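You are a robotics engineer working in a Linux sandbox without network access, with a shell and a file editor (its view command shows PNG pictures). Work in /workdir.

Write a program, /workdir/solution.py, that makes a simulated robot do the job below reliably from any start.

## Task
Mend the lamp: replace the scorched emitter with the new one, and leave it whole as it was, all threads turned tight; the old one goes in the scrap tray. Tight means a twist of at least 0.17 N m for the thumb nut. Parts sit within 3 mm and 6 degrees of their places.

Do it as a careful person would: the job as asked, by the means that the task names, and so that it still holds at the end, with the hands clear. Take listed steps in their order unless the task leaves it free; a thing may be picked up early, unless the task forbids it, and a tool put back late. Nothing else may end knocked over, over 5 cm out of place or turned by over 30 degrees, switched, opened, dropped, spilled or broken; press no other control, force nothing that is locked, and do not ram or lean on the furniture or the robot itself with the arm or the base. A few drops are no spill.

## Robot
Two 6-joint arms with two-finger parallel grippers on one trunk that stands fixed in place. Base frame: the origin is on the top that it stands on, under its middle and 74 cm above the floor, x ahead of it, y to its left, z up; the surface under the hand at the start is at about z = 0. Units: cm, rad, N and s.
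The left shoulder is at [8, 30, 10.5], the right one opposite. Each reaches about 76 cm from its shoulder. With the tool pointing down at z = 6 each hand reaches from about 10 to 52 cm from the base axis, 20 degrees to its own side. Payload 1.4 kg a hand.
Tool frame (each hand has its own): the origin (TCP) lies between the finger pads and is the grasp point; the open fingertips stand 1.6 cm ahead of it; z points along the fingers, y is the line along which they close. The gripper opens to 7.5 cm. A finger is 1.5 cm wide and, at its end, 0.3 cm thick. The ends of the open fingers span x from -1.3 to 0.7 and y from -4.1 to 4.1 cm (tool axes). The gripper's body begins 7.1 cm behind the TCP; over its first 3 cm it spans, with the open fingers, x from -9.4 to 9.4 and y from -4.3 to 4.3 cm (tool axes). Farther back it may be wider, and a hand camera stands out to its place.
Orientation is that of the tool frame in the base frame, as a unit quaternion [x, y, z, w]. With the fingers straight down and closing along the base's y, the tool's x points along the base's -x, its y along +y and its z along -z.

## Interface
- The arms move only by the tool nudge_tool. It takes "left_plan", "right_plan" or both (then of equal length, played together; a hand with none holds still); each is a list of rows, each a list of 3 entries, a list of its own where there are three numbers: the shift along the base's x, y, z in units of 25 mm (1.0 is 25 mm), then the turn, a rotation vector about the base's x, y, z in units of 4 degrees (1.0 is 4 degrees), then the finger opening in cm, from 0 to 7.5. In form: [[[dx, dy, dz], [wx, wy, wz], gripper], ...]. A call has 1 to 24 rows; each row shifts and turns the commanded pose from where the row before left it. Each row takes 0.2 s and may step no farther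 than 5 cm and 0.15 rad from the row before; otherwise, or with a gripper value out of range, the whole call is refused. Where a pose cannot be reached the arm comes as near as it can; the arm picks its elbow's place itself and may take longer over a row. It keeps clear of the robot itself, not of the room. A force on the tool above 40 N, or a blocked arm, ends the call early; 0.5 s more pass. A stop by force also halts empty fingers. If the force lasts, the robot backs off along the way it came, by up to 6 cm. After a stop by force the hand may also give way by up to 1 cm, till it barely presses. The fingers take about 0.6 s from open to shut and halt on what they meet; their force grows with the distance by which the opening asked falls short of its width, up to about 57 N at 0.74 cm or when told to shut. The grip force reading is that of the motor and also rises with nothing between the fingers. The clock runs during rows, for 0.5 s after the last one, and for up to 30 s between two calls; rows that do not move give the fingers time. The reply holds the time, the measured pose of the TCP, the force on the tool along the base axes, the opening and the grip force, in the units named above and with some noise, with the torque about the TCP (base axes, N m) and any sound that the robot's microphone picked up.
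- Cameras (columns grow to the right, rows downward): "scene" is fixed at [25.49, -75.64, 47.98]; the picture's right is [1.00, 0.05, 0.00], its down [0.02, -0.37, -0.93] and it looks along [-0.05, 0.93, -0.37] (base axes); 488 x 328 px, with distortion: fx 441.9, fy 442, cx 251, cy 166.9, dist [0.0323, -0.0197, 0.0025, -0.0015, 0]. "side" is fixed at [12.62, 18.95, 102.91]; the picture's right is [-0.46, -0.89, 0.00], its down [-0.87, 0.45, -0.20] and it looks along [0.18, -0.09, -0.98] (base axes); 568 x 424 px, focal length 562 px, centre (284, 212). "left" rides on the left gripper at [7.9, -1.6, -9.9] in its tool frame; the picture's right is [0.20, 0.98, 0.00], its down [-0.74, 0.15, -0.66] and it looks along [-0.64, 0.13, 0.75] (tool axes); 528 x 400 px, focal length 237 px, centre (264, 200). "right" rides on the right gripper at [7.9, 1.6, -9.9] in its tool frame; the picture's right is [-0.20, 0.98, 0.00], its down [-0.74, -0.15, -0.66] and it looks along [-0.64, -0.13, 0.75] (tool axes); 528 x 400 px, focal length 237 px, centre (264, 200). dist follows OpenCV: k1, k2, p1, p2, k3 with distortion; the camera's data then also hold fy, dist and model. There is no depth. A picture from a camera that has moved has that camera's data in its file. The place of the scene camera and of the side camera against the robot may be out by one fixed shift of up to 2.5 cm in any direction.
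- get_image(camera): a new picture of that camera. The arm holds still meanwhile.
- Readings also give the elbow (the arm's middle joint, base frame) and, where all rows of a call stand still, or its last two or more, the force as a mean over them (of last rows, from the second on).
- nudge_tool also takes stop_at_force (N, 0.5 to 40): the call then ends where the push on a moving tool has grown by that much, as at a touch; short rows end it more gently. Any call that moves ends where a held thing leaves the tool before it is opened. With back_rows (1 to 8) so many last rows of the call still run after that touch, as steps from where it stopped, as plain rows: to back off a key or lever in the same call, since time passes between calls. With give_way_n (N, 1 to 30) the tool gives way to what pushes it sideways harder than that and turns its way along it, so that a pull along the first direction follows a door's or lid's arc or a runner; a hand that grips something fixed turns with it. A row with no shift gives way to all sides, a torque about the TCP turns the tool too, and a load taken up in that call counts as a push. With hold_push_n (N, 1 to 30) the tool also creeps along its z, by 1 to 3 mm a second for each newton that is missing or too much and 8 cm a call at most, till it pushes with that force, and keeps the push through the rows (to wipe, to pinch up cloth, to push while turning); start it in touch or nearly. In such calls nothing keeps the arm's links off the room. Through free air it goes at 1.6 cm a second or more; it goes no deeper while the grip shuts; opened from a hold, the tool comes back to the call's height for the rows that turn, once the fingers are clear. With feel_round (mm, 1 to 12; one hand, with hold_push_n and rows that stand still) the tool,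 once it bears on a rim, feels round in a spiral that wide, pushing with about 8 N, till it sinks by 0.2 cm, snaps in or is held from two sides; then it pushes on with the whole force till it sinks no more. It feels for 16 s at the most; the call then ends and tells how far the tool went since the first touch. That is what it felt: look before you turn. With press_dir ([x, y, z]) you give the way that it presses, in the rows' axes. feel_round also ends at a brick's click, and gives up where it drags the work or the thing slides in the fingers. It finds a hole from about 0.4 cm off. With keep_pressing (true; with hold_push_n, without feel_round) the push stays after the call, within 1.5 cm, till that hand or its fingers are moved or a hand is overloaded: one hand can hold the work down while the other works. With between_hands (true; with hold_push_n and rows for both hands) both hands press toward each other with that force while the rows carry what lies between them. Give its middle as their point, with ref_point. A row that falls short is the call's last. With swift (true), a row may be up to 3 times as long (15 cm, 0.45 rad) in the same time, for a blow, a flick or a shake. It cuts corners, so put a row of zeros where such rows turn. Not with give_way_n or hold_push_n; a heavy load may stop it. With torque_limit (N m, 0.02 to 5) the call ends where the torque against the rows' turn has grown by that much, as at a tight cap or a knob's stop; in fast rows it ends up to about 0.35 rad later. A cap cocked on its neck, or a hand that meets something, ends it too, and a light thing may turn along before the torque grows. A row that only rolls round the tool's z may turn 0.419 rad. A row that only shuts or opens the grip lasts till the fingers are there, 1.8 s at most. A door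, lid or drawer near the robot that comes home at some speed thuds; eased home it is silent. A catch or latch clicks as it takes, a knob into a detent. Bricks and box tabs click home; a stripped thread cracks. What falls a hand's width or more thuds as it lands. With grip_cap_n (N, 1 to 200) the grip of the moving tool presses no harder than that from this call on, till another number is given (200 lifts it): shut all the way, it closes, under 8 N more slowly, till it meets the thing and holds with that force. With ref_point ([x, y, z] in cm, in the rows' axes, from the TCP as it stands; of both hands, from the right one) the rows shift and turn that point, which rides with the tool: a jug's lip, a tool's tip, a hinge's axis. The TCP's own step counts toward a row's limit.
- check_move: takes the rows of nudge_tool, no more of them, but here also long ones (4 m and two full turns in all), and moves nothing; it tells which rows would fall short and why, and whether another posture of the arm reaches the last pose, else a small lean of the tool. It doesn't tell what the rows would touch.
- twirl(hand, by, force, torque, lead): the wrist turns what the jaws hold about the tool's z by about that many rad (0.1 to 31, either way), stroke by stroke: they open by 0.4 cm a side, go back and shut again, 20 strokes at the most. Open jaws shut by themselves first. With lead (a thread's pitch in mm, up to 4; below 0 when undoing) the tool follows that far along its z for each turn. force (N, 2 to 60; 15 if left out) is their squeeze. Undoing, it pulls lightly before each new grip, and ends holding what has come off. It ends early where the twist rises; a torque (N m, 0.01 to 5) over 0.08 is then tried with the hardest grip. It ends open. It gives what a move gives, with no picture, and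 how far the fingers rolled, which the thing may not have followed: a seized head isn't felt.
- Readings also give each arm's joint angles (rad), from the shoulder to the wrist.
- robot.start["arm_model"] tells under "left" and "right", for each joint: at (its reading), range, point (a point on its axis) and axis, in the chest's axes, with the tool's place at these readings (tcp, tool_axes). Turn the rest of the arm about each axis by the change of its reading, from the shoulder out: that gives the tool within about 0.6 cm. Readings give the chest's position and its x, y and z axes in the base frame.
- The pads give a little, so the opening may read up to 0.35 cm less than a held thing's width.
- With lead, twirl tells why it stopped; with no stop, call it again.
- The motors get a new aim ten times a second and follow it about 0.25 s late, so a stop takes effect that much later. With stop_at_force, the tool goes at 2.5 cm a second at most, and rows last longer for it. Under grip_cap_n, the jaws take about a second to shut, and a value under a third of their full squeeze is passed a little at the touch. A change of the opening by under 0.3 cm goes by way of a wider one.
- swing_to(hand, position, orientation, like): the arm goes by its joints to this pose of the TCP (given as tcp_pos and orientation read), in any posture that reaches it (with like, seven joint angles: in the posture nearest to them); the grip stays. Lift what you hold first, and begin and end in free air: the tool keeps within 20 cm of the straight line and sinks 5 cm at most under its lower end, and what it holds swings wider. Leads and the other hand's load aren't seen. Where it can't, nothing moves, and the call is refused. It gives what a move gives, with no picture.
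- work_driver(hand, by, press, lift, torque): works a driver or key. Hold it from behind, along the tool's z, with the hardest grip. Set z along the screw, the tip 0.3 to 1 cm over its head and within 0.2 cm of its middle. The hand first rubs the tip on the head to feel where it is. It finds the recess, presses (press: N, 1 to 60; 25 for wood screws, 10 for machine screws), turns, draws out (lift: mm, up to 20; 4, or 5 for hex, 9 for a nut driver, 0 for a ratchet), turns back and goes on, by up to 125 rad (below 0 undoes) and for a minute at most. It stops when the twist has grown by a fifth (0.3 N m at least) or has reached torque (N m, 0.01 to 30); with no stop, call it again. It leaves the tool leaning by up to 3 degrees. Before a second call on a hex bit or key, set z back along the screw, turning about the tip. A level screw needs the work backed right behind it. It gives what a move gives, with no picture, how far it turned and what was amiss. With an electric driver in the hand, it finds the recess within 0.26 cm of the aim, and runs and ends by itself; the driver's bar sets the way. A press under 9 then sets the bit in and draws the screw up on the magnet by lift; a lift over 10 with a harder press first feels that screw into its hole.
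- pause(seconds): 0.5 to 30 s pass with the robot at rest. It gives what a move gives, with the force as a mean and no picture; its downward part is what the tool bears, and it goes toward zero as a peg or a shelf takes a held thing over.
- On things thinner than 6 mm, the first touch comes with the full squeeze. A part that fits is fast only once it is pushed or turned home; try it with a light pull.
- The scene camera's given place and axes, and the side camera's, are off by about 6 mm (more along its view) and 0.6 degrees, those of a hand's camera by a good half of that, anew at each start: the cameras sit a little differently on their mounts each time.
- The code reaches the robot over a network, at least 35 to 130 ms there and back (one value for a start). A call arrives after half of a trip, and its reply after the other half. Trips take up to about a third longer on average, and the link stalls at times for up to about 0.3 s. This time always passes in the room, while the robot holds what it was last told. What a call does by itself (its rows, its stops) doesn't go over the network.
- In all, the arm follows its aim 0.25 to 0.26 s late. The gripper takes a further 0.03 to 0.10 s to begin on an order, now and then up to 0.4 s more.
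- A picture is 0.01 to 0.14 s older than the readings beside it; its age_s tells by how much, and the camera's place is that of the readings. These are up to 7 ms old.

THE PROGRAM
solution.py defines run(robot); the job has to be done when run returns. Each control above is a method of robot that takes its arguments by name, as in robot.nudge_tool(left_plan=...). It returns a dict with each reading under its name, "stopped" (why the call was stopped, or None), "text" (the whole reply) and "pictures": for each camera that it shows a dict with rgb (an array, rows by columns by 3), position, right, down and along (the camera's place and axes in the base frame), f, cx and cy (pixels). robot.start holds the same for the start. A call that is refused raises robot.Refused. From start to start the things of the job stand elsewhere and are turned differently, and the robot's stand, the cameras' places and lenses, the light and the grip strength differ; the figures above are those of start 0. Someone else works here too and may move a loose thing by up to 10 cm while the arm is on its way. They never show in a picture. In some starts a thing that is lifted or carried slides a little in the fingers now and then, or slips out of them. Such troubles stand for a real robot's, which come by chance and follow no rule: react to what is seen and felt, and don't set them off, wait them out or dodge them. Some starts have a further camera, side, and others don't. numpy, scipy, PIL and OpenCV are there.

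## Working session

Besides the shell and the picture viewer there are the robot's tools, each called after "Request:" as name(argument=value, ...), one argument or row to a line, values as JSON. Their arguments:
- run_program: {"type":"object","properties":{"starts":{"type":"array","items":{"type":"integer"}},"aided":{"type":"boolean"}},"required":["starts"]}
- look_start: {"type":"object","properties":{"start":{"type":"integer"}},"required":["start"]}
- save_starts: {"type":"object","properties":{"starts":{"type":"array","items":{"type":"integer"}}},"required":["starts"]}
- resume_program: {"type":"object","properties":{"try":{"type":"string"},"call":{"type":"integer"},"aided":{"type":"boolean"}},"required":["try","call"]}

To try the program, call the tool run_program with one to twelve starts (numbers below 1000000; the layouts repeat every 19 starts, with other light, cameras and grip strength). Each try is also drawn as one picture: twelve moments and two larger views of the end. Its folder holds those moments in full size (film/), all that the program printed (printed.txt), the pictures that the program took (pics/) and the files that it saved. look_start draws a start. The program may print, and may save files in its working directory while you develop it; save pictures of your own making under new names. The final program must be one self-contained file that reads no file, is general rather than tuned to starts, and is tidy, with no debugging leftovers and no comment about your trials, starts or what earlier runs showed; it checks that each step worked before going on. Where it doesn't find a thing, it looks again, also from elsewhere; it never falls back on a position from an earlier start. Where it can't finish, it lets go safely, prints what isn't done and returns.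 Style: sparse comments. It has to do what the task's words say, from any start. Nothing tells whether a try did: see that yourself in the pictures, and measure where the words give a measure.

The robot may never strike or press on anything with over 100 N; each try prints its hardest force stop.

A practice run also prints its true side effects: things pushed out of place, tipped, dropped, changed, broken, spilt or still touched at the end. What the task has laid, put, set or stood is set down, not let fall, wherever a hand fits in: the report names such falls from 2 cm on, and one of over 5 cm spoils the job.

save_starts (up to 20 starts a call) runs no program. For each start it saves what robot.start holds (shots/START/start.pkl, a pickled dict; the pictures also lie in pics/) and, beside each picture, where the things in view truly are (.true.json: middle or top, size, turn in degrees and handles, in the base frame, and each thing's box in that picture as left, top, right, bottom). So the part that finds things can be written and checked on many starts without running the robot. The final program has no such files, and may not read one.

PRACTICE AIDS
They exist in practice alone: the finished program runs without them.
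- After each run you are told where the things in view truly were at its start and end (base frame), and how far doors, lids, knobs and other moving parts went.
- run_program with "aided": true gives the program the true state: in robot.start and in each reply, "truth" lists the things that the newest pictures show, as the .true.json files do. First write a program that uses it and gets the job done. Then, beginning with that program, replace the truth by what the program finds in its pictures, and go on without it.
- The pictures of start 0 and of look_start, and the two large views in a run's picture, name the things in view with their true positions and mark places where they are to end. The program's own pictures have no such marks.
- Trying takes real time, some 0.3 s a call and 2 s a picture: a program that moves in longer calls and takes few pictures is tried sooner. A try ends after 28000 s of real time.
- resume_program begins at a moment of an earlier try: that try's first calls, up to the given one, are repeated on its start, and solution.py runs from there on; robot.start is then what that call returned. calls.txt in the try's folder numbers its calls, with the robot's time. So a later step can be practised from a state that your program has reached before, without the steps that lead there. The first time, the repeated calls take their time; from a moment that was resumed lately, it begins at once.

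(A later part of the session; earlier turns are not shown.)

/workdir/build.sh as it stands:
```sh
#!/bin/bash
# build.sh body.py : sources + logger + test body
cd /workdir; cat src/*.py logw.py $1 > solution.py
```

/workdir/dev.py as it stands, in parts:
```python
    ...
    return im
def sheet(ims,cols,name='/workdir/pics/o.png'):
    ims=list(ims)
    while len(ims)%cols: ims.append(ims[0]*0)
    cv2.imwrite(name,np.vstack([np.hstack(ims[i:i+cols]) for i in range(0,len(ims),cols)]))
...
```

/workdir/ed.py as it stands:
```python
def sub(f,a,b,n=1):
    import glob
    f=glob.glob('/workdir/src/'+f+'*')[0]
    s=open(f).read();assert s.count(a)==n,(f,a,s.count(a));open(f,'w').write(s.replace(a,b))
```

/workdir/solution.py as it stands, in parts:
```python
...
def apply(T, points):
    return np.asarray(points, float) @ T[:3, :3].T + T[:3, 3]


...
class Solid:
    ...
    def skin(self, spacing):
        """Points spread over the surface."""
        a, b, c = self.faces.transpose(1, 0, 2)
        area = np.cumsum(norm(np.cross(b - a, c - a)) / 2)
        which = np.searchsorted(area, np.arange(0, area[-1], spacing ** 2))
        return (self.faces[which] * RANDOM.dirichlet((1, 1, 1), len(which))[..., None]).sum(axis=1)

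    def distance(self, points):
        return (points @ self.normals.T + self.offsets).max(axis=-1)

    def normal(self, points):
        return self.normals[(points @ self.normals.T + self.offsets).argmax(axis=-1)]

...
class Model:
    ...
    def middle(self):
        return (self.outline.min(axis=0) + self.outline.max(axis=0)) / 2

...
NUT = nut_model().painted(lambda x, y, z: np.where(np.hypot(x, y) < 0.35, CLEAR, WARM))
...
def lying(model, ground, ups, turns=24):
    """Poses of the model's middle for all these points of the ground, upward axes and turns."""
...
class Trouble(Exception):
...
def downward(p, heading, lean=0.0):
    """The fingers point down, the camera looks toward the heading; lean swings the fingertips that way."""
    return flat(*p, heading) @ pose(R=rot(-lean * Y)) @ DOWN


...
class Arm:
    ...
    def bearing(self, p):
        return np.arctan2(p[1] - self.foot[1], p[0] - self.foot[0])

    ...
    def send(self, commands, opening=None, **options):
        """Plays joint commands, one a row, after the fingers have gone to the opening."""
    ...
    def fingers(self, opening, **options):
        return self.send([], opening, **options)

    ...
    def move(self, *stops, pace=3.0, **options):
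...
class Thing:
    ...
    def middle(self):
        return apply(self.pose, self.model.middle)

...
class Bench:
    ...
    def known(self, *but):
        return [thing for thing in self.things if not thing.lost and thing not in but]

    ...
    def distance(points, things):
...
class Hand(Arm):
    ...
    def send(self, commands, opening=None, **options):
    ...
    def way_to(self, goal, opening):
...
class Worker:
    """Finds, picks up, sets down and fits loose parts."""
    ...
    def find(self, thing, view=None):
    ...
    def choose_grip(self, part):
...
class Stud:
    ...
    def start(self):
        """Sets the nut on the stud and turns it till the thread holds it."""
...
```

Request:
run_program(
  starts=[5000,5001,5002,5003,5004,5005,5006,5007,5008,5009],
)

```text
start 5000: the program ran to its end; ended at 770 s after 418 calls; force stops 0; side effects: none; picture: runs/042_start5000/film.png
truly, at the start (base frame, cm): new emitter middle [13.8, -13.4, 0.6], turned 50.0 degrees; window frame middle [28.8, -5.5, 6.7], turned -90.0 degrees; thumb nut middle [28.8, -2.1, 7.9], turned -90.0 degrees; thumb nut middle [28.8, -8.9, 7.9], turned -90.0 degrees; scorched emitter middle [28.8, -5.5, 5.6], turned -90.0 degrees; lamp scrap top [36.3, -19.2, 0.4], turned 24.0 degrees; scrap tray middle [36.3, -19.2, 1.5], turned 24.0 degrees; leaflet middle [59.7, -5.3, 13.3], turned -94.0 degrees; dosing tip middle [35.8, -60.3, 2.6], turned -90.0 degrees; check valve middle [25.8, -59.5, 1.5], turned -90.0 degrees; dosing tip middle [35.8, -64.5, 2.6], turned -90.0 degrees; tip board middle [35.8, -64.5, 0.9], turned -90.0 degrees; check valve middle [26.4, -64.5, 1.5], turned -90.0 degrees; dosing tip middle [35.8, -68.7, 2.6], turned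 -90.0 degrees; check valve middle [25.8, -69.5, 1.5], turned -90.0 degrees
truly, at the end (base frame, cm): new emitter middle [28.8, -5.5, 5.6], turned 90.0 degrees; window frame middle [28.8, -5.5, 6.7], turned -89.0 degrees; thumb nut middle [28.8, -2.1, 7.9], turned 76.0 degrees; thumb nut middle [28.8, -8.9, 7.9], turned 113.0 degrees; scorched emitter middle [36.1, -19.1, 1.0], turned -92.0 degrees; lamp scrap top [36.3, -19.2, 0.4], turned 24.0 degrees; check valve middle [25.8, -59.5, 1.5], turned -90.0 degrees; dosing tip middle [35.8, -60.3, 2.6], turned -90.0 degrees; scrap tray middle [36.3, -19.2, 1.5], turned 24.0 degrees; check valve middle [26.4, -64.5, 1.5], turned -90.0 degrees; dosing tip middle [35.8, -64.5, 2.6], turned -90.0 degrees; tip board middle [35.8, -64.5, 0.9], turned -90.0 degrees; check valve middle [25.8, -69.5, 1.5], turned -90.0 degrees; dosing tip middle [35.8, -68.7, 2.6], turned -90.0 degrees
The lamp is mended.

start 5001: the program ran to its end; ended at 773 s after 410 calls; force stops 0; side effects: none; picture: runs/042_start5001/film.png
truly, at the start (base frame, cm): new emitter middle [24.4, 18.5, 0.6], turned 164.0 degrees; window frame middle [33.8, 19.5, 6.7], turned -90.0 degrees; thumb nut middle [33.8, 22.9, 7.9], turned -90.0 degrees; thumb nut middle [33.8, 16.1, 7.9], turned -90.0 degrees; scorched emitter middle [33.8, 19.5, 5.6], turned -90.0 degrees; lamp scrap top [34.8, -9.5, 0.4], turned -90.0 degrees; dosing tip middle [40.8, -35.3, 2.6], turned -90.0 degrees; dosing tip middle [40.8, -39.5, 2.6], turned -90.0 degrees; check valve middle [30.8, -34.5, 1.5], turned -90.0 degrees; tip board middle [40.8, -39.5, 0.9], turned -90.0 degrees; leaflet middle [55.3, 33.4, 13.3], turned -99.0 degrees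; check valve middle [31.4, -39.5, 1.5], turned -90.0 degrees; dosing tip middle [40.8, -43.7, 2.6], turned -90.0 degrees; check valve middle [30.8, -44.5, 1.5], turned -90.0 degrees; scrap tray middle [34.8, -9.5, 1.5], turned -90.0 degrees; leaflet middle [62.7, -62.5, 13.3], turned -90.0 degrees
truly, at the end (base frame, cm): new emitter middle [33.8, 19.5, 5.6], turned 90.0 degrees; window frame middle [33.8, 19.5, 6.7], turned -90.0 degrees; thumb nut middle [33.8, 22.9, 7.9], turned 99.0 degrees; thumb nut middle [33.8, 16.1, 7.9], turned 67.0 degrees; scorched emitter middle [34.8, -9.2, 1.0], turned -88.0 degrees; lamp scrap top [34.8, -9.5, 0.4], turned -90.0 degrees; check valve middle [31.4, -39.5, 1.5], turned -90.0 degrees; check valve middle [30.8, -44.5, 1.5], turned -90.0 degrees; check valve middle [30.8, -34.5, 1.5], turned -90.0 degrees; dosing tip middle [40.8, -39.5, 2.6], turned -90.0 degrees; dosing tip middle [40.8, -43.7, 2.6], turned -90.0 degrees; dosing tip middle [40.8, -35.3, 2.6], turned -90.0 degrees; tip board middle [40.8, -39.5, 0.9], turned -90.0 degrees; leaflet middle [55.3, 33.4, 13.3], turned -99.0 degrees; scrap tray middle [34.8, -9.5, 1.5], turned -90.0 degrees; leaflet middle [62.7, -62.5, 13.3], turned -90.0 degrees
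The lamp is mended.

start 5002: the program ran to its end; ended at 791 s after 415 calls; force stops 0; side effects: none; picture: runs/042_start5002/film.png
truly, at the start (base frame, cm): new emitter middle [18.1, -2.8, 0.6], turned 142.0 degrees; window frame middle [28.8, -5.5, 6.7], turned -90.0 degrees; thumb nut middle [28.8, -2.1, 7.9], turned -90.0 degrees; thumb nut middle [28.8, -8.9, 7.9], turned -90.0 degrees; scorched emitter middle [28.8, -5.5, 5.6], turned -90.0 degrees; lamp scrap top [32.8, -22.8, 0.4], turned -99.0 degrees; scrap tray middle [32.8, -22.8, 1.5], turned -99.0 degrees; leaflet middle [57.0, -7.2, 13.3], turned -77.0 degrees; tip board middle [35.8, -64.5, 0.9], turned -90.0 degrees; check valve middle [26.4, -64.5, 1.5], turned -90.0 degrees; check valve middle [25.8, -69.5, 1.5], turned -90.0 degrees
truly, at the end (base frame, cm): new emitter middle [28.8, -5.5, 5.6], turned -90.0 degrees; window frame middle [28.8, -5.5, 6.7], turned -89.0 degrees; thumb nut middle [28.8, -2.1, 7.9], turned 99.0 degrees; thumb nut middle [28.8, -8.9, 7.9], turned 41.0 degrees; scorched emitter middle [32.8, -22.9, 1.0], turned -96.0 degrees; lamp scrap top [32.8, -22.8, 0.4], turned -99.0 degrees; scrap tray middle [32.8, -22.8, 1.5], turned -99.0 degrees; check valve middle [25.8, -59.5, 1.5], turned -90.0 degrees; check valve middle [26.4, -64.5, 1.5], turned -90.0 degrees; tip board middle [35.8, -64.5, 0.9], turned -90.0 degrees; check valve middle [25.8, -69.5, 1.5], turned -90.0 degrees; leaflet middle [57.0, -7.2, 13.3], turned -77.0 degrees
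The lamp is mended.

start 5003: the program ran to its end; ended at 814 s after 431 calls; force stops 0; side effects: none; picture: runs/042_start5003/film.png
truly, at the start (base frame, cm): new emitter middle [20.3, 7.8, 0.6], turned 89.0 degrees; window frame middle [33.8, 19.5, 6.7], turned -90.0 degrees; thumb nut middle [33.8, 22.9, 7.9], turned -90.0 degrees; thumb nut middle [33.8, 16.1, 7.9], turned -90.0 degrees; scorched emitter middle [33.8, 19.5, 5.6], turned -90.0 degrees; lamp scrap top [34.8, -9.5, 0.4], turned -90.0 degrees; dosing tip middle [40.8, -35.3, 2.6], turned -90.0 degrees; dosing tip middle [40.8, -39.5, 2.6], turned -90.0 degrees; check valve middle [30.8, -34.5, 1.5], turned -90.0 degrees; tip board middle [40.8, -39.5, 0.9], turned -90.0 degrees; check valve middle [31.4, -39.5, 1.5], turned -90.0 degrees; dosing tip middle [40.8, -43.7, 2.6], turned -90.0 degrees; check valve middle [30.8, -44.5, 1.5], turned -90.0 degrees; scrap tray middle [34.8, -9.5, 1.5], turned -90.0 degrees; leaflet middle [62.1, 6.9, 13.3], turned -74.0 degrees; leaflet middle [62.7, -62.5, 13.3], turned -90.0 degrees
truly, at the end (base frame, cm): new emitter middle [33.8, 19.5, 5.6], turned 90.0 degrees; window frame middle [33.8, 19.5, 6.7], turned -90.0 degrees; thumb nut middle [33.8, 22.9, 7.9], turned 100.0 degrees; thumb nut middle [33.8, 16.1, 7.9], turned 157.0 degrees; scorched emitter middle [32.4, -8.5, 1.0], turned -157.0 degrees; lamp scrap top [34.8, -9.5, 0.4], turned -90.0 degrees; check valve middle [31.4, -39.5, 1.5], turned -90.0 degrees; check valve middle [30.8, -44.5, 1.5], turned -90.0 degrees; check valve middle [30.8, -34.5, 1.5], turned -90.0 degrees; dosing tip middle [40.8, -39.5, 2.6], turned -90.0 degrees; dosing tip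 middle [40.8, -43.7, 2.6], turned -90.0 degrees; dosing tip middle [40.8, -35.3, 2.6], turned -90.0 degrees; tip board middle [40.8, -39.5, 0.9], turned -90.0 degrees; scrap tray middle [34.8, -9.5, 1.5], turned -90.0 degrees; leaflet middle [62.7, -62.5, 13.3], turned -90.0 degrees
The lamp is mended.

start 5004: the program ran to its end; ended at 783 s after 425 calls; force stops 0; side effects: none; picture: runs/042_start5004/film.png
truly, at the start (base frame, cm): new emitter middle [20.3, -13.7, 0.6], turned 155.0 degrees; window frame middle [28.8, -5.5, 6.7], turned -90.0 degrees; thumb nut middle [28.8, -2.1, 7.9], turned -90.0 degrees; thumb nut middle [28.8, -8.9, 7.9], turned -90.0 degrees; scorched emitter middle [28.8, -5.5, 5.6], turned -90.0 degrees; lamp scrap top [30.9, -28.0, 0.4], turned -153.0 degrees; scrap tray middle [30.9, -28.0, 1.5], turned -153.0 degrees; leaflet middle [59.7, -13.1, 13.3], turned -91.0 degrees; dosing tip middle [35.8, -60.3, 2.6], turned -90.0 degrees; tip board middle [35.8, -64.5, 0.9], turned -90.0 degrees; check valve middle [25.8, -69.5, 1.5], turned -90.0 degrees
truly, at the end (base frame, cm): new emitter middle [28.8, -5.5, 5.6], turned -90.0 degrees; window frame middle [28.8, -5.5, 6.7], turned -89.0 degrees; thumb nut middle [28.8, -2.1, 7.9], turned 95.0 degrees; thumb nut middle [28.8, -8.9, 7.9], turned 113.0 degrees; scorched emitter middle [30.7, -27.8, 1.0], turned -90.0 degrees; lamp scrap top [30.9, -28.0, 0.4], turned -153.0 degrees; scrap tray middle [30.9, -28.0, 1.5], turned -153.0 degrees; check valve middle [25.8, -59.5, 1.5], turned -90.0 degrees; dosing tip middle [35.8, -60.3, 2.6], turned -90.0 degrees; check valve middle [26.4, -64.5, 1.5], turned -90.0 degrees; tip board middle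 [35.8, -64.5, 0.9], turned -90.0 degrees; check valve middle [25.8, -69.5, 1.5], turned -90.0 degrees; leaflet middle [59.7, -13.1, 13.3], turned -91.0 degrees
The lamp is mended.

start 5005: the program ran to its end; ended at 960 s after 483 calls; force stops 0; side effects: none; picture: runs/042_start5005/film.png
truly, at the start (base frame, cm): new emitter middle [18.5, 13.6, 0.6], turned 22.0 degrees; window frame middle [33.8, 19.5, 6.7], turned -90.0 degrees; thumb nut middle [33.8, 22.9, 7.9], turned -90.0 degrees; thumb nut middle [33.8, 16.1, 7.9], turned -90.0 degrees; scorched emitter middle [33.8, 19.5, 5.6], turned -90.0 degrees; lamp scrap top [34.8, -9.5, 0.4], turned -90.0 degrees; dosing tip middle [40.8, -35.3, 2.6], turned -90.0 degrees; dosing tip middle [40.8, -39.5, 2.6], turned -90.0 degrees; check valve middle [30.8, -34.5, 1.5], turned -90.0 degrees; tip board middle [40.8, -39.5, 0.9], turned -90.0 degrees; leaflet middle [55.9, 22.2, 13.3], turned -84.0 degrees; check valve middle [31.4, -39.5, 1.5], turned -90.0 degrees; dosing tip middle [40.8, -43.7, 2.6], turned -90.0 degrees; check valve middle [30.8, -44.5, 1.5], turned -90.0 degrees; scrap tray middle [34.8, -9.5, 1.5], turned -90.0 degrees; leaflet middle [62.7, -62.5, 13.3], turned -90.0 degrees
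truly, at the end (base frame, cm): new emitter middle [33.8, 19.5, 5.6], turned -90.0 degrees; window frame middle [33.8, 19.6, 6.7], turned -90.0 degrees; thumb nut middle [33.8, 22.9, 7.9], turned 101.0 degrees; thumb nut middle [33.8, 16.1, 7.9], turned 3.0 degrees; scorched emitter middle [33.5, -8.6, 1.0], turned -157.0 degrees; lamp scrap top [34.8, -9.5, 0.4], turned -90.0 degrees; check valve middle [31.4, -39.5, 1.5], turned -90.0 degrees; check valve middle [30.8, -44.5, 1.5], turned -90.0 degrees; check valve middle [30.8, -34.5, 1.5], turned -90.0 degrees; dosing tip middle [40.8, -39.5, 2.6], turned -90.0 degrees; dosing tip middle [40.8, -43.7, 2.6], turned -90.0 degrees; dosing tip middle [40.8, -35.3, 2.6], turned -90.0 degrees; tip board middle [40.8, -39.5, 0.9], turned -90.0 degrees; scrap tray middle [34.8, -9.5, 1.5], turned -90.0 degrees; leaflet middle [55.9, 22.2, 13.3], turned -84.0 degrees; leaflet middle [62.7, -62.5, 13.3], turned -90.0 degrees
The lamp is mended.

start 5006: the program ran to its end; ended at 851 s after 452 calls; force stops 0; side effects: none; picture: runs/042_start5006/film.png
truly, at the start (base frame, cm): new emitter middle [40.6, -4.9, 0.6], turned -85.0 degrees; window frame middle [28.8, -5.5, 6.7], turned -90.0 degrees; thumb nut middle [28.8, -2.1, 7.9], turned -90.0 degrees; thumb nut middle [28.8, -8.9, 7.9], turned -90.0 degrees; scorched emitter middle [28.8, -5.5, 5.6], turned -90.0 degrees; lamp scrap top [24.3, -24.6, 0.4], turned -6.0 degrees; scrap tray middle [24.3, -24.6, 1.5], turned -6.0 degrees; leaflet middle [58.0, -11.1, 13.3], turned -85.0 degrees; dosing tip middle [35.8, -60.3, 2.6], turned -90.0 degrees; check valve middle [25.8, -59.5, 1.5], turned -90.0 degrees; dosing tip middle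 [35.8, -64.5, 2.6], turned -90.0 degrees; tip board middle [35.8, -64.5, 0.9], turned -90.0 degrees; dosing tip middle [35.8, -68.7, 2.6], turned -90.0 degrees
truly, at the end (base frame, cm): new emitter middle [28.8, -5.5, 5.6], turned -90.0 degrees; window frame middle [28.8, -5.5, 6.7], turned -89.0 degrees; thumb nut middle [28.8, -2.1, 7.9], turned 114.0 degrees; thumb nut middle [28.8, -8.9, 7.9], turned 65.0 degrees; scorched emitter middle [24.1, -24.7, 1.0], turned -95.0 degrees; lamp scrap top [24.3, -24.6, 0.4], turned -6.0 degrees; scrap tray middle [24.3, -24.6, 1.5], turned -6.0 degrees; check valve middle [25.8, -59.5, 1.5], turned -90.0 degrees; dosing tip middle [35.8, -60.3, 2.6], turned -90.0 degrees; check valve middle [26.4, -64.5, 1.5], turned -90.0 degrees; dosing tip middle [35.8, -64.5, 2.6], turned -90.0 degrees; tip board middle [35.8, -64.5, 0.9], turned -90.0 degrees; check valve middle [25.8, -69.5, 1.5], turned -90.0 degrees; dosing tip middle [35.8, -68.7, 2.6], turned -90.0 degrees; leaflet middle [58.0, -11.1, 13.3], turned -85.0 degrees
The lamp is mended.

start 5007: the program ran to its end; ended at 820 s after 425 calls; force stops 0; side effects: none; picture: runs/042_start5007/film.png
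truly, at the start (base frame, cm): new emitter middle [18.1, -0.6, 0.6], turned 56.0 degrees; window frame middle [28.8, -5.5, 6.7], turned -90.0 degrees; thumb nut middle [28.8, -2.1, 7.9], turned -90.0 degrees; thumb nut middle [28.8, -8.9, 7.9], turned -90.0 degrees; scorched emitter middle [28.8, -5.5, 5.6], turned -90.0 degrees; scrap tray middle [23.1, -20.2, 1.5], turned -175.0 degrees; leaflet middle [58.1, 4.6, 13.3], turned -95.0 degrees; dosing tip middle [35.8, -60.3, 2.6], turned -90.0 degrees; check valve middle [25.8, -59.5, 1.5], turned -90.0 degrees; dosing tip middle [35.8, -64.5, 2.6], turned -90.0 degrees; tip board middle [35.8, -64.5, 0.9], turned -90.0 degrees; dosing tip middle [35.8, -68.7, 2.6], turned -90.0 degrees
truly, at the end (base frame, cm): new emitter middle [28.8, -5.5, 5.6], turned 90.0 degrees; window frame middle [28.8, -5.6, 6.7], turned -90.0 degrees; thumb nut middle [28.8, -2.1, 7.9], turned 135.0 degrees; thumb nut middle [28.8, -8.9, 7.9], turned 72.0 degrees; scorched emitter middle [22.7, -20.4, 1.0], turned -102.0 degrees; scrap tray middle [23.1, -20.2, 1.5], turned -175.0 degrees; check valve middle [25.8, -59.5, 1.5], turned -90.0 degrees; dosing tip middle [35.8, -60.3, 2.6], turned -90.0 degrees; check valve middle [26.4, -64.5, 1.5], turned -90.0 degrees; dosing tip middle [35.8, -64.5, 2.6], turned -90.0 degrees; tip board middle [35.8, -64.5, 0.9], turned -90.0 degrees; check valve middle [25.8, -69.5, 1.5], turned -90.0 degrees; dosing tip middle [35.8, -68.7, 2.6], turned -90.0 degrees
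The lamp is mended.

start 5008: the program ran to its end; ended at 3771 s after 958 calls; force stops 0; side effects: none; picture: runs/042_start5008/film.png
truly, at the start (base frame, cm): new emitter middle [39.0, 28.8, 0.6], turned 58.0 degrees; window frame middle [33.8, 19.5, 6.7], turned -90.0 degrees; thumb nut middle [33.8, 22.9, 7.9], turned -90.0 degrees; thumb nut middle [33.8, 16.1, 7.9], turned -90.0 degrees; scorched emitter middle [33.8, 19.5, 5.6], turned -90.0 degrees; lamp scrap top [34.8, -9.5, 0.4], turned -90.0 degrees; dosing tip middle [40.8, -35.3, 2.6], turned -90.0 degrees; dosing tip middle [40.8, -39.5, 2.6], turned -90.0 degrees; check valve middle [30.8, -34.5, 1.5], turned -90.0 degrees; tip board middle [40.8, -39.5, 0.9], turned -90.0 degrees; check valve middle [31.4, -39.5, 1.5], turned -90.0 degrees; dosing tip middle [40.8, -43.7, 2.6], turned -90.0 degrees; check valve middle [30.8, -44.5, 1.5], turned -90.0 degrees; scrap tray middle [34.8, -9.5, 1.5], turned -90.0 degrees; leaflet middle [64.6, 17.8, 13.3], turned -82.0 degrees; leaflet middle [62.7, -62.5, 13.3], turned -90.0 degrees
truly, at the end (base frame, cm): new emitter middle [39.0, 28.8, 0.6], turned 58.0 degrees; window frame middle [38.2, 28.4, 1.7], turned -29.0 degrees; thumb nut middle [40.9, 39.3, 0.8], turned 80.0 degrees; thumb nut middle [22.4, 10.1, 0.8], turned 37.0 degrees; scorched emitter middle [34.6, -8.8, 1.0], turned -157.0 degrees; lamp scrap top [34.8, -9.5, 0.4], turned -90.0 degrees; check valve middle [31.4, -39.5, 1.5], turned -90.0 degrees; check valve middle [30.8, -44.5, 1.5], turned -90.0 degrees; check valve middle [30.8, -34.5, 1.5], turned -90.0 degrees; dosing tip middle [40.8, -43.7, 2.6], turned -90.0 degrees; dosing tip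 middle [40.8, -35.3, 2.6], turned -90.0 degrees; tip board middle [40.8, -39.5, 0.9], turned -90.0 degrees; scrap tray middle [34.8, -9.5, 1.5], turned -90.0 degrees; leaflet middle [62.7, -62.5, 13.3], turned -90.0 degrees; leaflet middle [64.6, 17.8, 13.3], turned -82.0 degrees
Stopped: the new emitter was not found. Not done: fit the new emitter, put the window frame back, screw on the first thumb nut, screw on the second thumb nut, tighten the thumb nuts, check the lamp, check the scrap tray.

start 5009: the program ran to its end; ended at 795 s after 412 calls; force stops 0; side effects: none; picture: runs/042_start5009/film.png
truly, at the start (base frame, cm): new emitter middle [20.5, 9.3, 0.6], turned 152.0 degrees; window frame middle [28.8, -5.5, 6.7], turned -90.0 degrees; thumb nut middle [28.8, -2.1, 7.9], turned -90.0 degrees; thumb nut middle [28.8, -8.9, 7.9], turned -90.0 degrees; scorched emitter middle [28.8, -5.5, 5.6], turned -90.0 degrees; lamp scrap top [29.8, -34.5, 0.4], turned -90.0 degrees; scrap tray middle [29.8, -34.5, 1.5], turned -90.0 degrees; leaflet middle [51.9, -3.0, 13.3], turned -88.0 degrees; check valve middle [25.8, -59.5, 1.5], turned -90.0 degrees; tip board middle [35.8, -64.5, 0.9], turned -90.0 degrees; check valve middle [26.4, -64.5, 1.5], turned -90.0 degrees; check valve middle [25.8, -69.5, 1.5], turned -90.0 degrees
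truly, at the end (base frame, cm): new emitter middle [28.8, -5.5, 5.6], turned -90.0 degrees; window frame middle [28.8, -5.4, 6.7], turned -89.0 degrees; thumb nut middle [28.8, -2.1, 7.9], turned 78.0 degrees; thumb nut middle [28.8, -8.9, 7.9], turned 75.0 degrees; scorched emitter middle [29.5, -34.4, 1.0], turned -106.0 degrees; lamp scrap top [29.8, -34.5, 0.4], turned -90.0 degrees; scrap tray middle [29.8, -34.5, 1.5], turned -90.0 degrees; check valve middle [25.8, -59.5, 1.5], turned -90.0 degrees; check valve middle [26.4, -64.5, 1.5], turned -90.0 degrees; tip board middle [35.8, -64.5, 0.9], turned -90.0 degrees; check valve middle [25.8, -69.5, 1.5], turned -90.0 degrees; leaflet middle [51.9, -3.0, 13.3], turned -88.0 degrees
The lamp is mended.
```

```bash
cd /workdir && ls runs/042_start5008; ls runs/042_start5008/pics | wc -l; ls runs/042_start5008/pics | sed -n '1,6p;100,106p'; sed -n '1,4p' runs/042_start5008/calls.txt | cut -c1-200; grep -n -i 'stop\|swing' runs/042_start5008/calls.txt | cut -c1-200 | head -20
```

```text
calls.txt
film
film.png
pics
printed.txt
solution.py
848
000_left.json
000_left.png
000_right.json
000_right.png
000_scene.json
000_scene.png
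123_left.png
127_left.json
127_left.png
131_left.json
131_left.png
135_left.json
135_left.png
1 3.1 s nudge_tool
2 5.7 s nudge_tool
3 8.5 s nudge_tool
4 8.6 s get_image
28:28 70.5 s swing_to
81:81 194.0 s swing_to
135:135 321.9 s swing_to
146:146 338.7 s swing_to
151:151 357.8 s swing_to
166:166 387.6 s swing_to
```

View /workdir/runs/042_start5008/film.png

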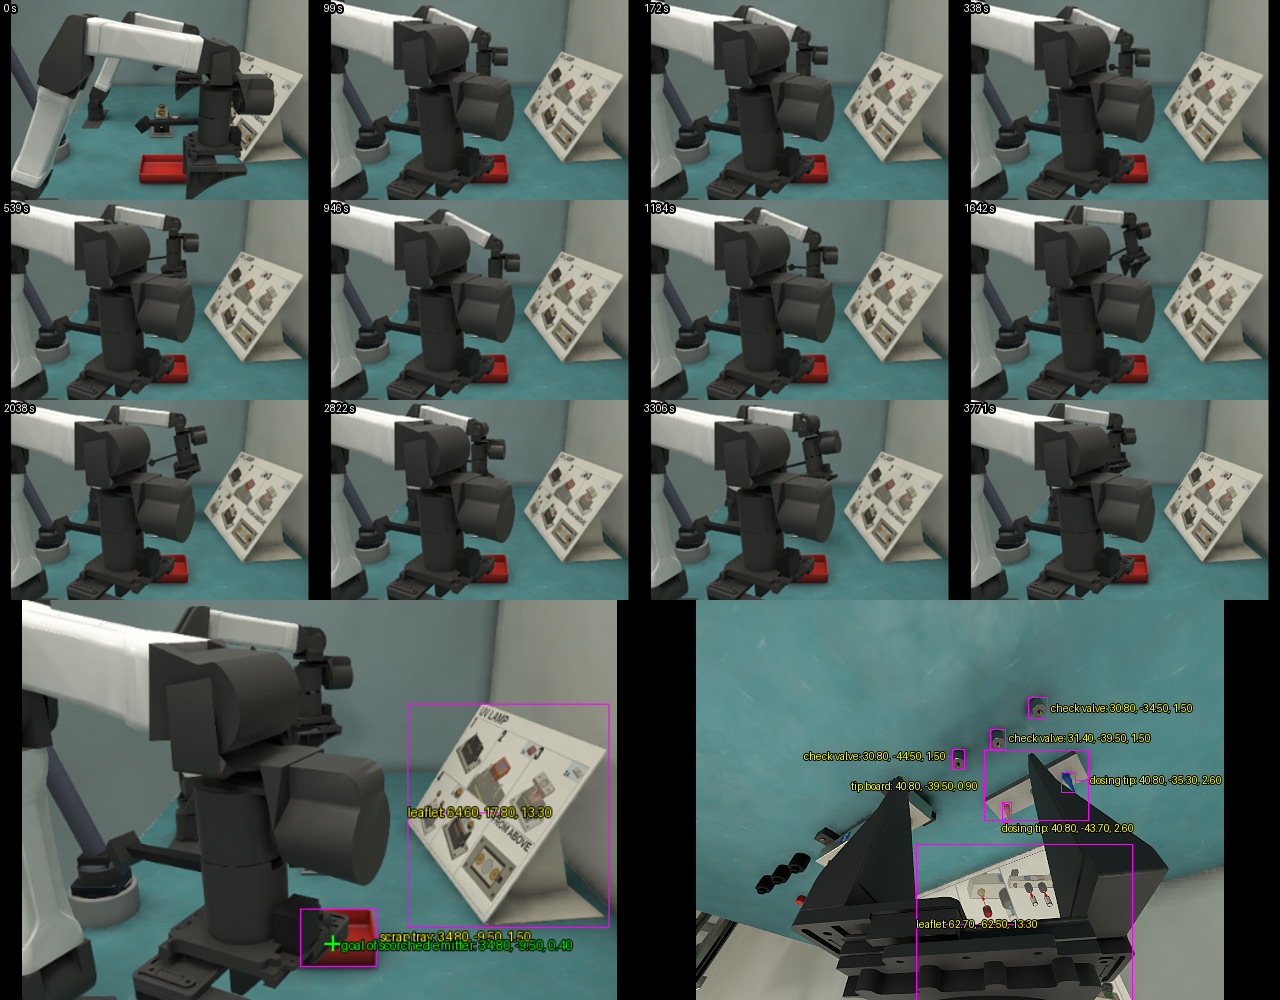

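```bash
cd /workdir && sed -n '135,180p' runs/042_start5008/calls.txt | awk '{printf "%s:%s:%s ",$1,$2,substr($4,1,3)}'; cat > pp.py <<'E'
import sys,glob,cv2,numpy as np
# pp.py run from to cols [scale]: the program's own pictures of a try without a log
fs=[f for f in sorted(glob.glob(f'/workdir/runs/{sys.argv[1]}/pics/*.png'),key=lambda f:int(f.split('/')[-1].split('_')[0])) if int(sys.argv[2])<=int(f.split('/')[-1].split('_')[0])<=int(sys.argv[3])]
c=int(sys.argv[4]);s=float(sys.argv[5]) if len(sys.argv)>5 else .7;ims=[]
for f in fs:
    im=cv2.resize(cv2.imread(f),None,fx=s,fy=s,interpolation=cv2.INTER_AREA);cv2.putText(im,f.split('/')[-1],(3,14),0,.5,(0,255,255),1);ims.append(im)
while len(ims)%c: ims.append(ims[0]*0)
cv2.imwrite('/workdir/pics/o.png',np.vstack([np.hstack(ims[i:i+c]) for i in range(0,len(ims),c)]))
E
python3 pp.py 042_start5008 134 176 4
```

```text
135:321.9:swi 136:327.3:nud 137:327.4:get 138:328.8:nud 139:328.9:get 140:330.7:nud 141:330.8:get 142:332.3:nud 143:333.3:nud 144:335.5:nud 145:337.9:nud 146:338.7:swi 147:341.1:nud 148:341.1:get 149:349.8:nud 150:349.9:get 151:357.8:swi 152:362.1:nud 153:362.2:get 154:364.6:nud 155:364.7:get 156:366.1:nud 157:367.9:nud 158:372.7:nud 159:372.8:get 160:375.4:nud 161:377.4:nud 162:378.1:nud 163:380.3:nud 164:386.5:nud 165:386.6:get 166:387.6:swi 167:392.4:nud 168:392.5:get 169:397.0:nud 170:397.0:get 171:401.9:nud 172:402.0:get 173:408.4:nud 174:410.0:nud 175:410.1:get 176:414.7:nud 177:414.8:get 178:419.6:nud 179:419.7:get 180:426.1:nud 
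```

View /workdir/pics/o.png

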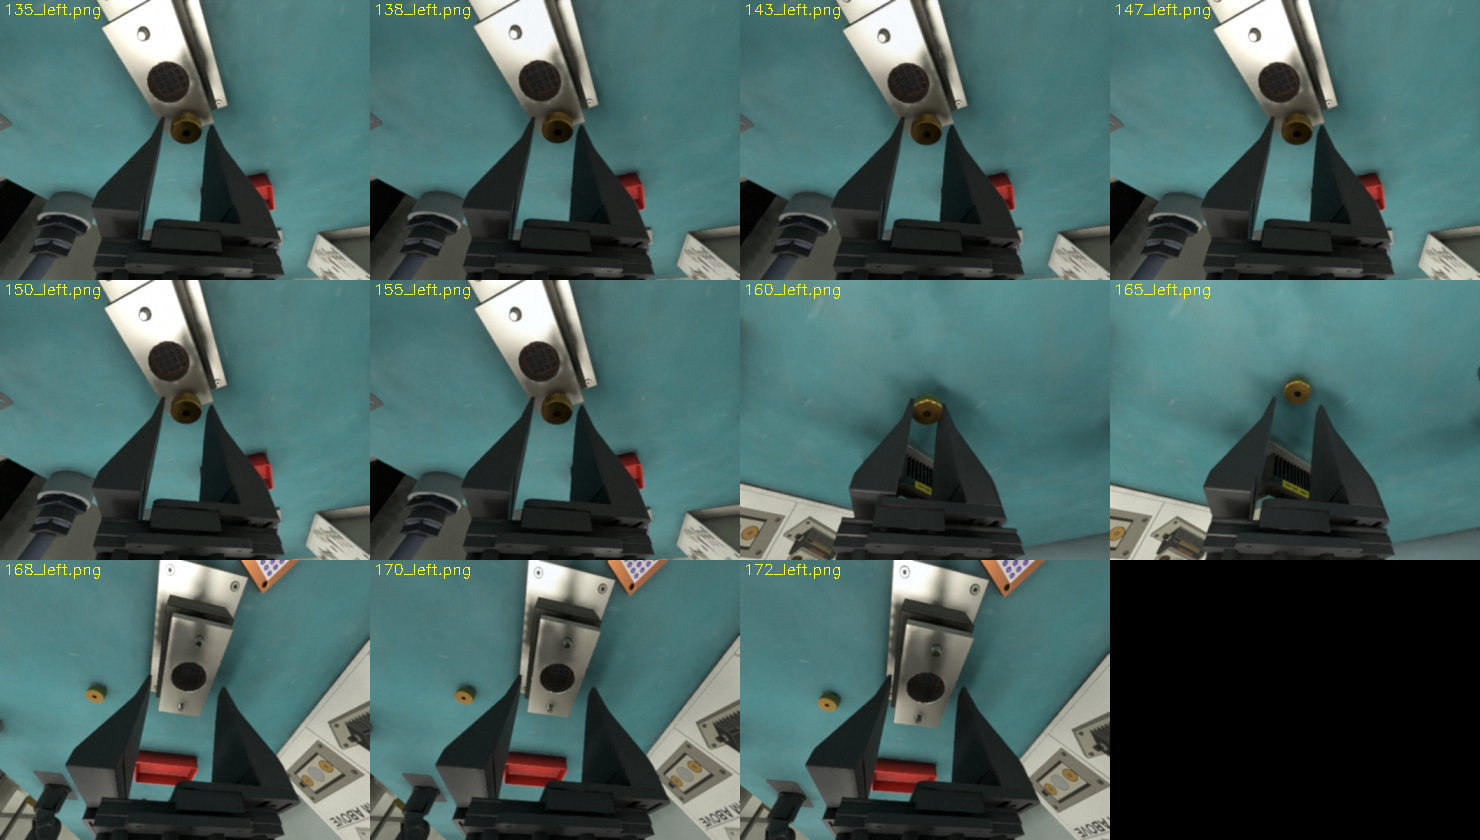

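```bash
cd /workdir && python3 pp.py 042_start5008 173 218 4
```

```text
(no output)
```

View /workdir/pics/o.png

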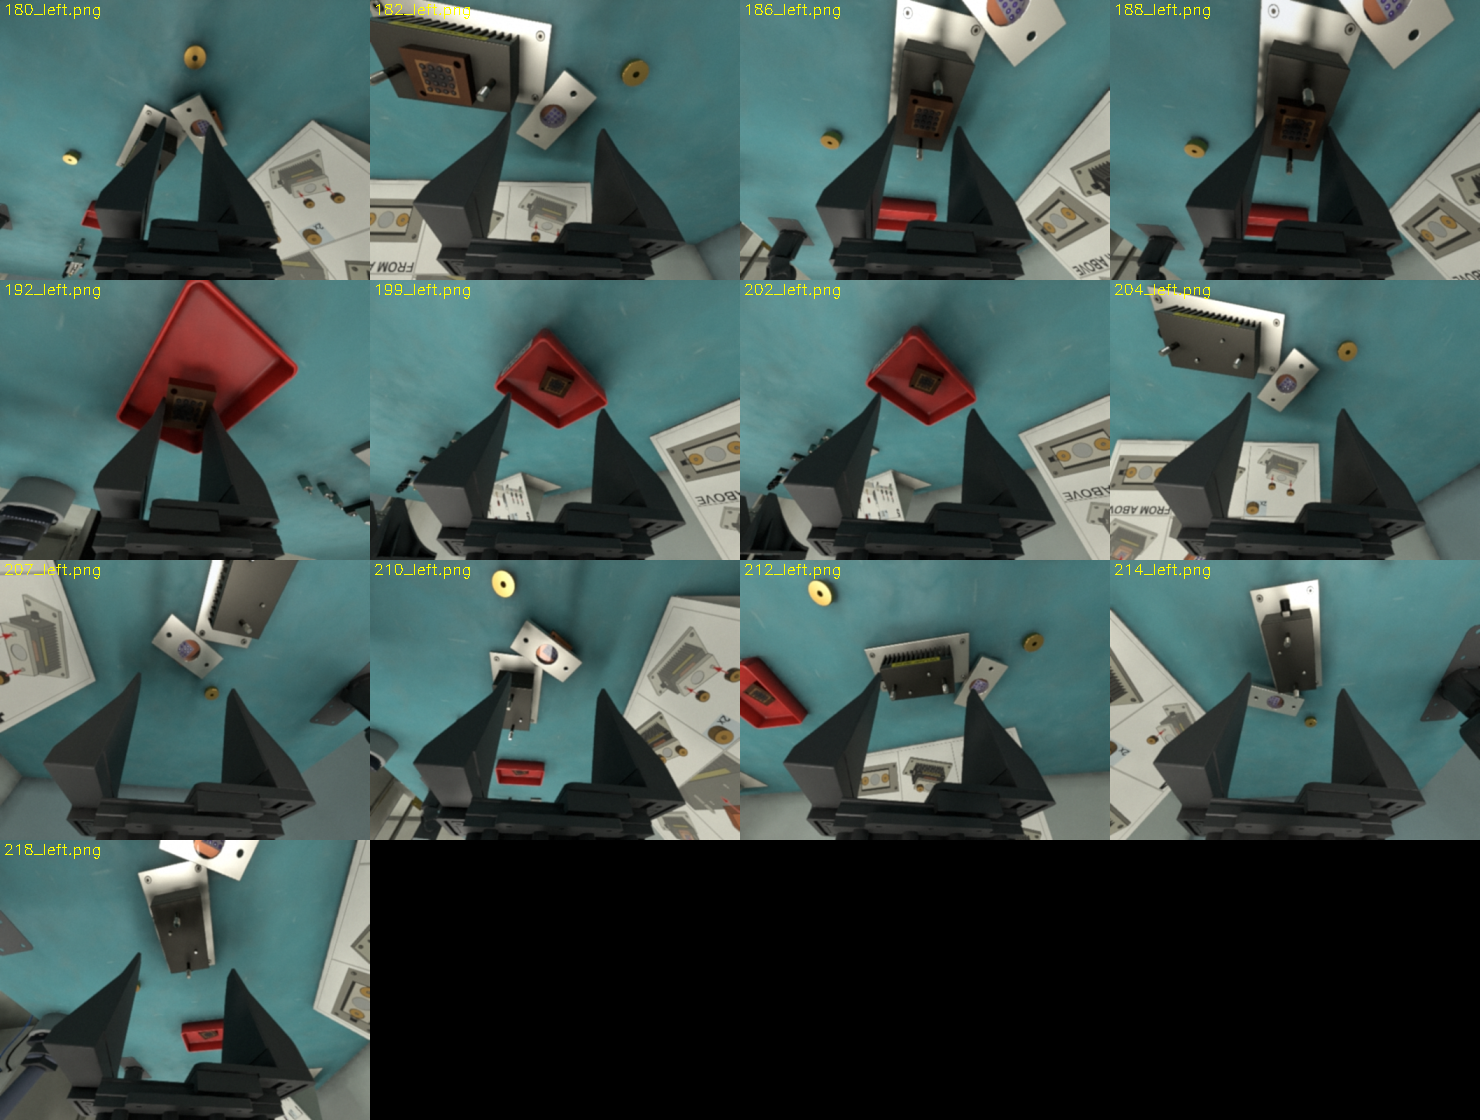

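```bash
cd /workdir && cat > e11.py <<'E'
from ed import sub
sub('g_job','''    def clear_away(self, part):
        """Gets the part off the lamp and onto the table."""
        if not self.hand.held:
            if part.lost:
                self.find(part)
            if part.span()[1] < 4.5:
                return
''','''    def in_the_way(self, part):
        """Whether the part lies on the lamp, on another part, or beside one from where it can be taken."""
        bench, top = self.bench, part.span()[1]
        gap = bench.distance(part.skin(), bench.known(part, bench.lamp, bench.tray)).min()
        return top > 4.5 or (gap < 0.5 and top > 1.8) or (gap < 2.5 and not part.settled and self.choose_grip(part))

    def clear_away(self, part):
        """Gets the part off the lamp and onto the table, clear of the other parts."""
        if not self.hand.held:
            if part.lost:
                self.find(part)
            if not self.in_the_way(part):
                return
''')
sub('e_bench','''    def span(self):
''','''    def skin(self):
        return apply(self.pose, self.model.specks[:, :3])

    def span(self):
''')
sub('g_job','self.hand, self.bench, apply(part.pose, part.model.specks[:, :3])','self.hand, self.bench, part.skin()')
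E
python3 e11.py; cat > body_cover.py <<'E'

# practice only: the whole job, but parts are let fall over other parts
_aside=Worker.set_aside;_fit=Worker.thread;_disc=Worker.choose_landing;_left={};_r=[]
def _drop(w,part,p=1.0):
    s=w.hand;b=s.bench
    if not _r: _r.append(np.random.default_rng(int(s.robot.start['pictures']['scene']['rgb'].astype(np.int64).sum())+SEED))
    r=_r[0];lying=[t for t in b.known(part,b.lamp,b.tray,b.old) if t.span()[1]<3]
    if r.random()>p or not lying: return
    lying+=[b.new]*2*(b.new in lying);t=lying[r.integers(len(lying))]
    for _ in range(20):
        c=t.middle()*(1,1,0)+r.normal(size=3)*(1.2,1.2,0)
        T=downward(c+r.uniform(5,8)*Z,s.bearing(c)+r.uniform(-1.3,1.3),r.uniform(0,.1))
        path=s.way_to(T,6)
        if path: s.move(*path);break
    o=s.opening;at=part.middle()
    s.held,part.lost=None,True;s.fingers(s.gap+0.8);s.send([s.q]*3);s.fingers(o)
    raise Trouble(f'DROP {part.name} on {t.name} {at}')
def _once(key,n=1):
    _left[key]=_left.get(key,n)-1;return _left[key]>=0
def aside(w):
    part=w.hand.held
    if part is w.bench.frame and not w.bench.old.settled and _once('frame',2): _drop(w,part)
    if part.model is NUT and _once(id(part)): _drop(w,part,.6)
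    return _aside(w)
def thread(w,part,*a):
    if _once((id(part),'back')): _drop(w,part,.5)
    return _fit(w,part,*a)
def landing(w,*a):
    if w.hand.held is w.bench.old and _once('old'): _drop(w,w.bench.old,.6)
    return _disc(w,*a)
Worker.set_aside,Worker.thread,Worker.choose_landing=aside,thread,landing
LIMIT=2000;SEED=1
E
./build.sh body_cover.py && python3 -m py_compile solution.py
```

```text
(no output)
```

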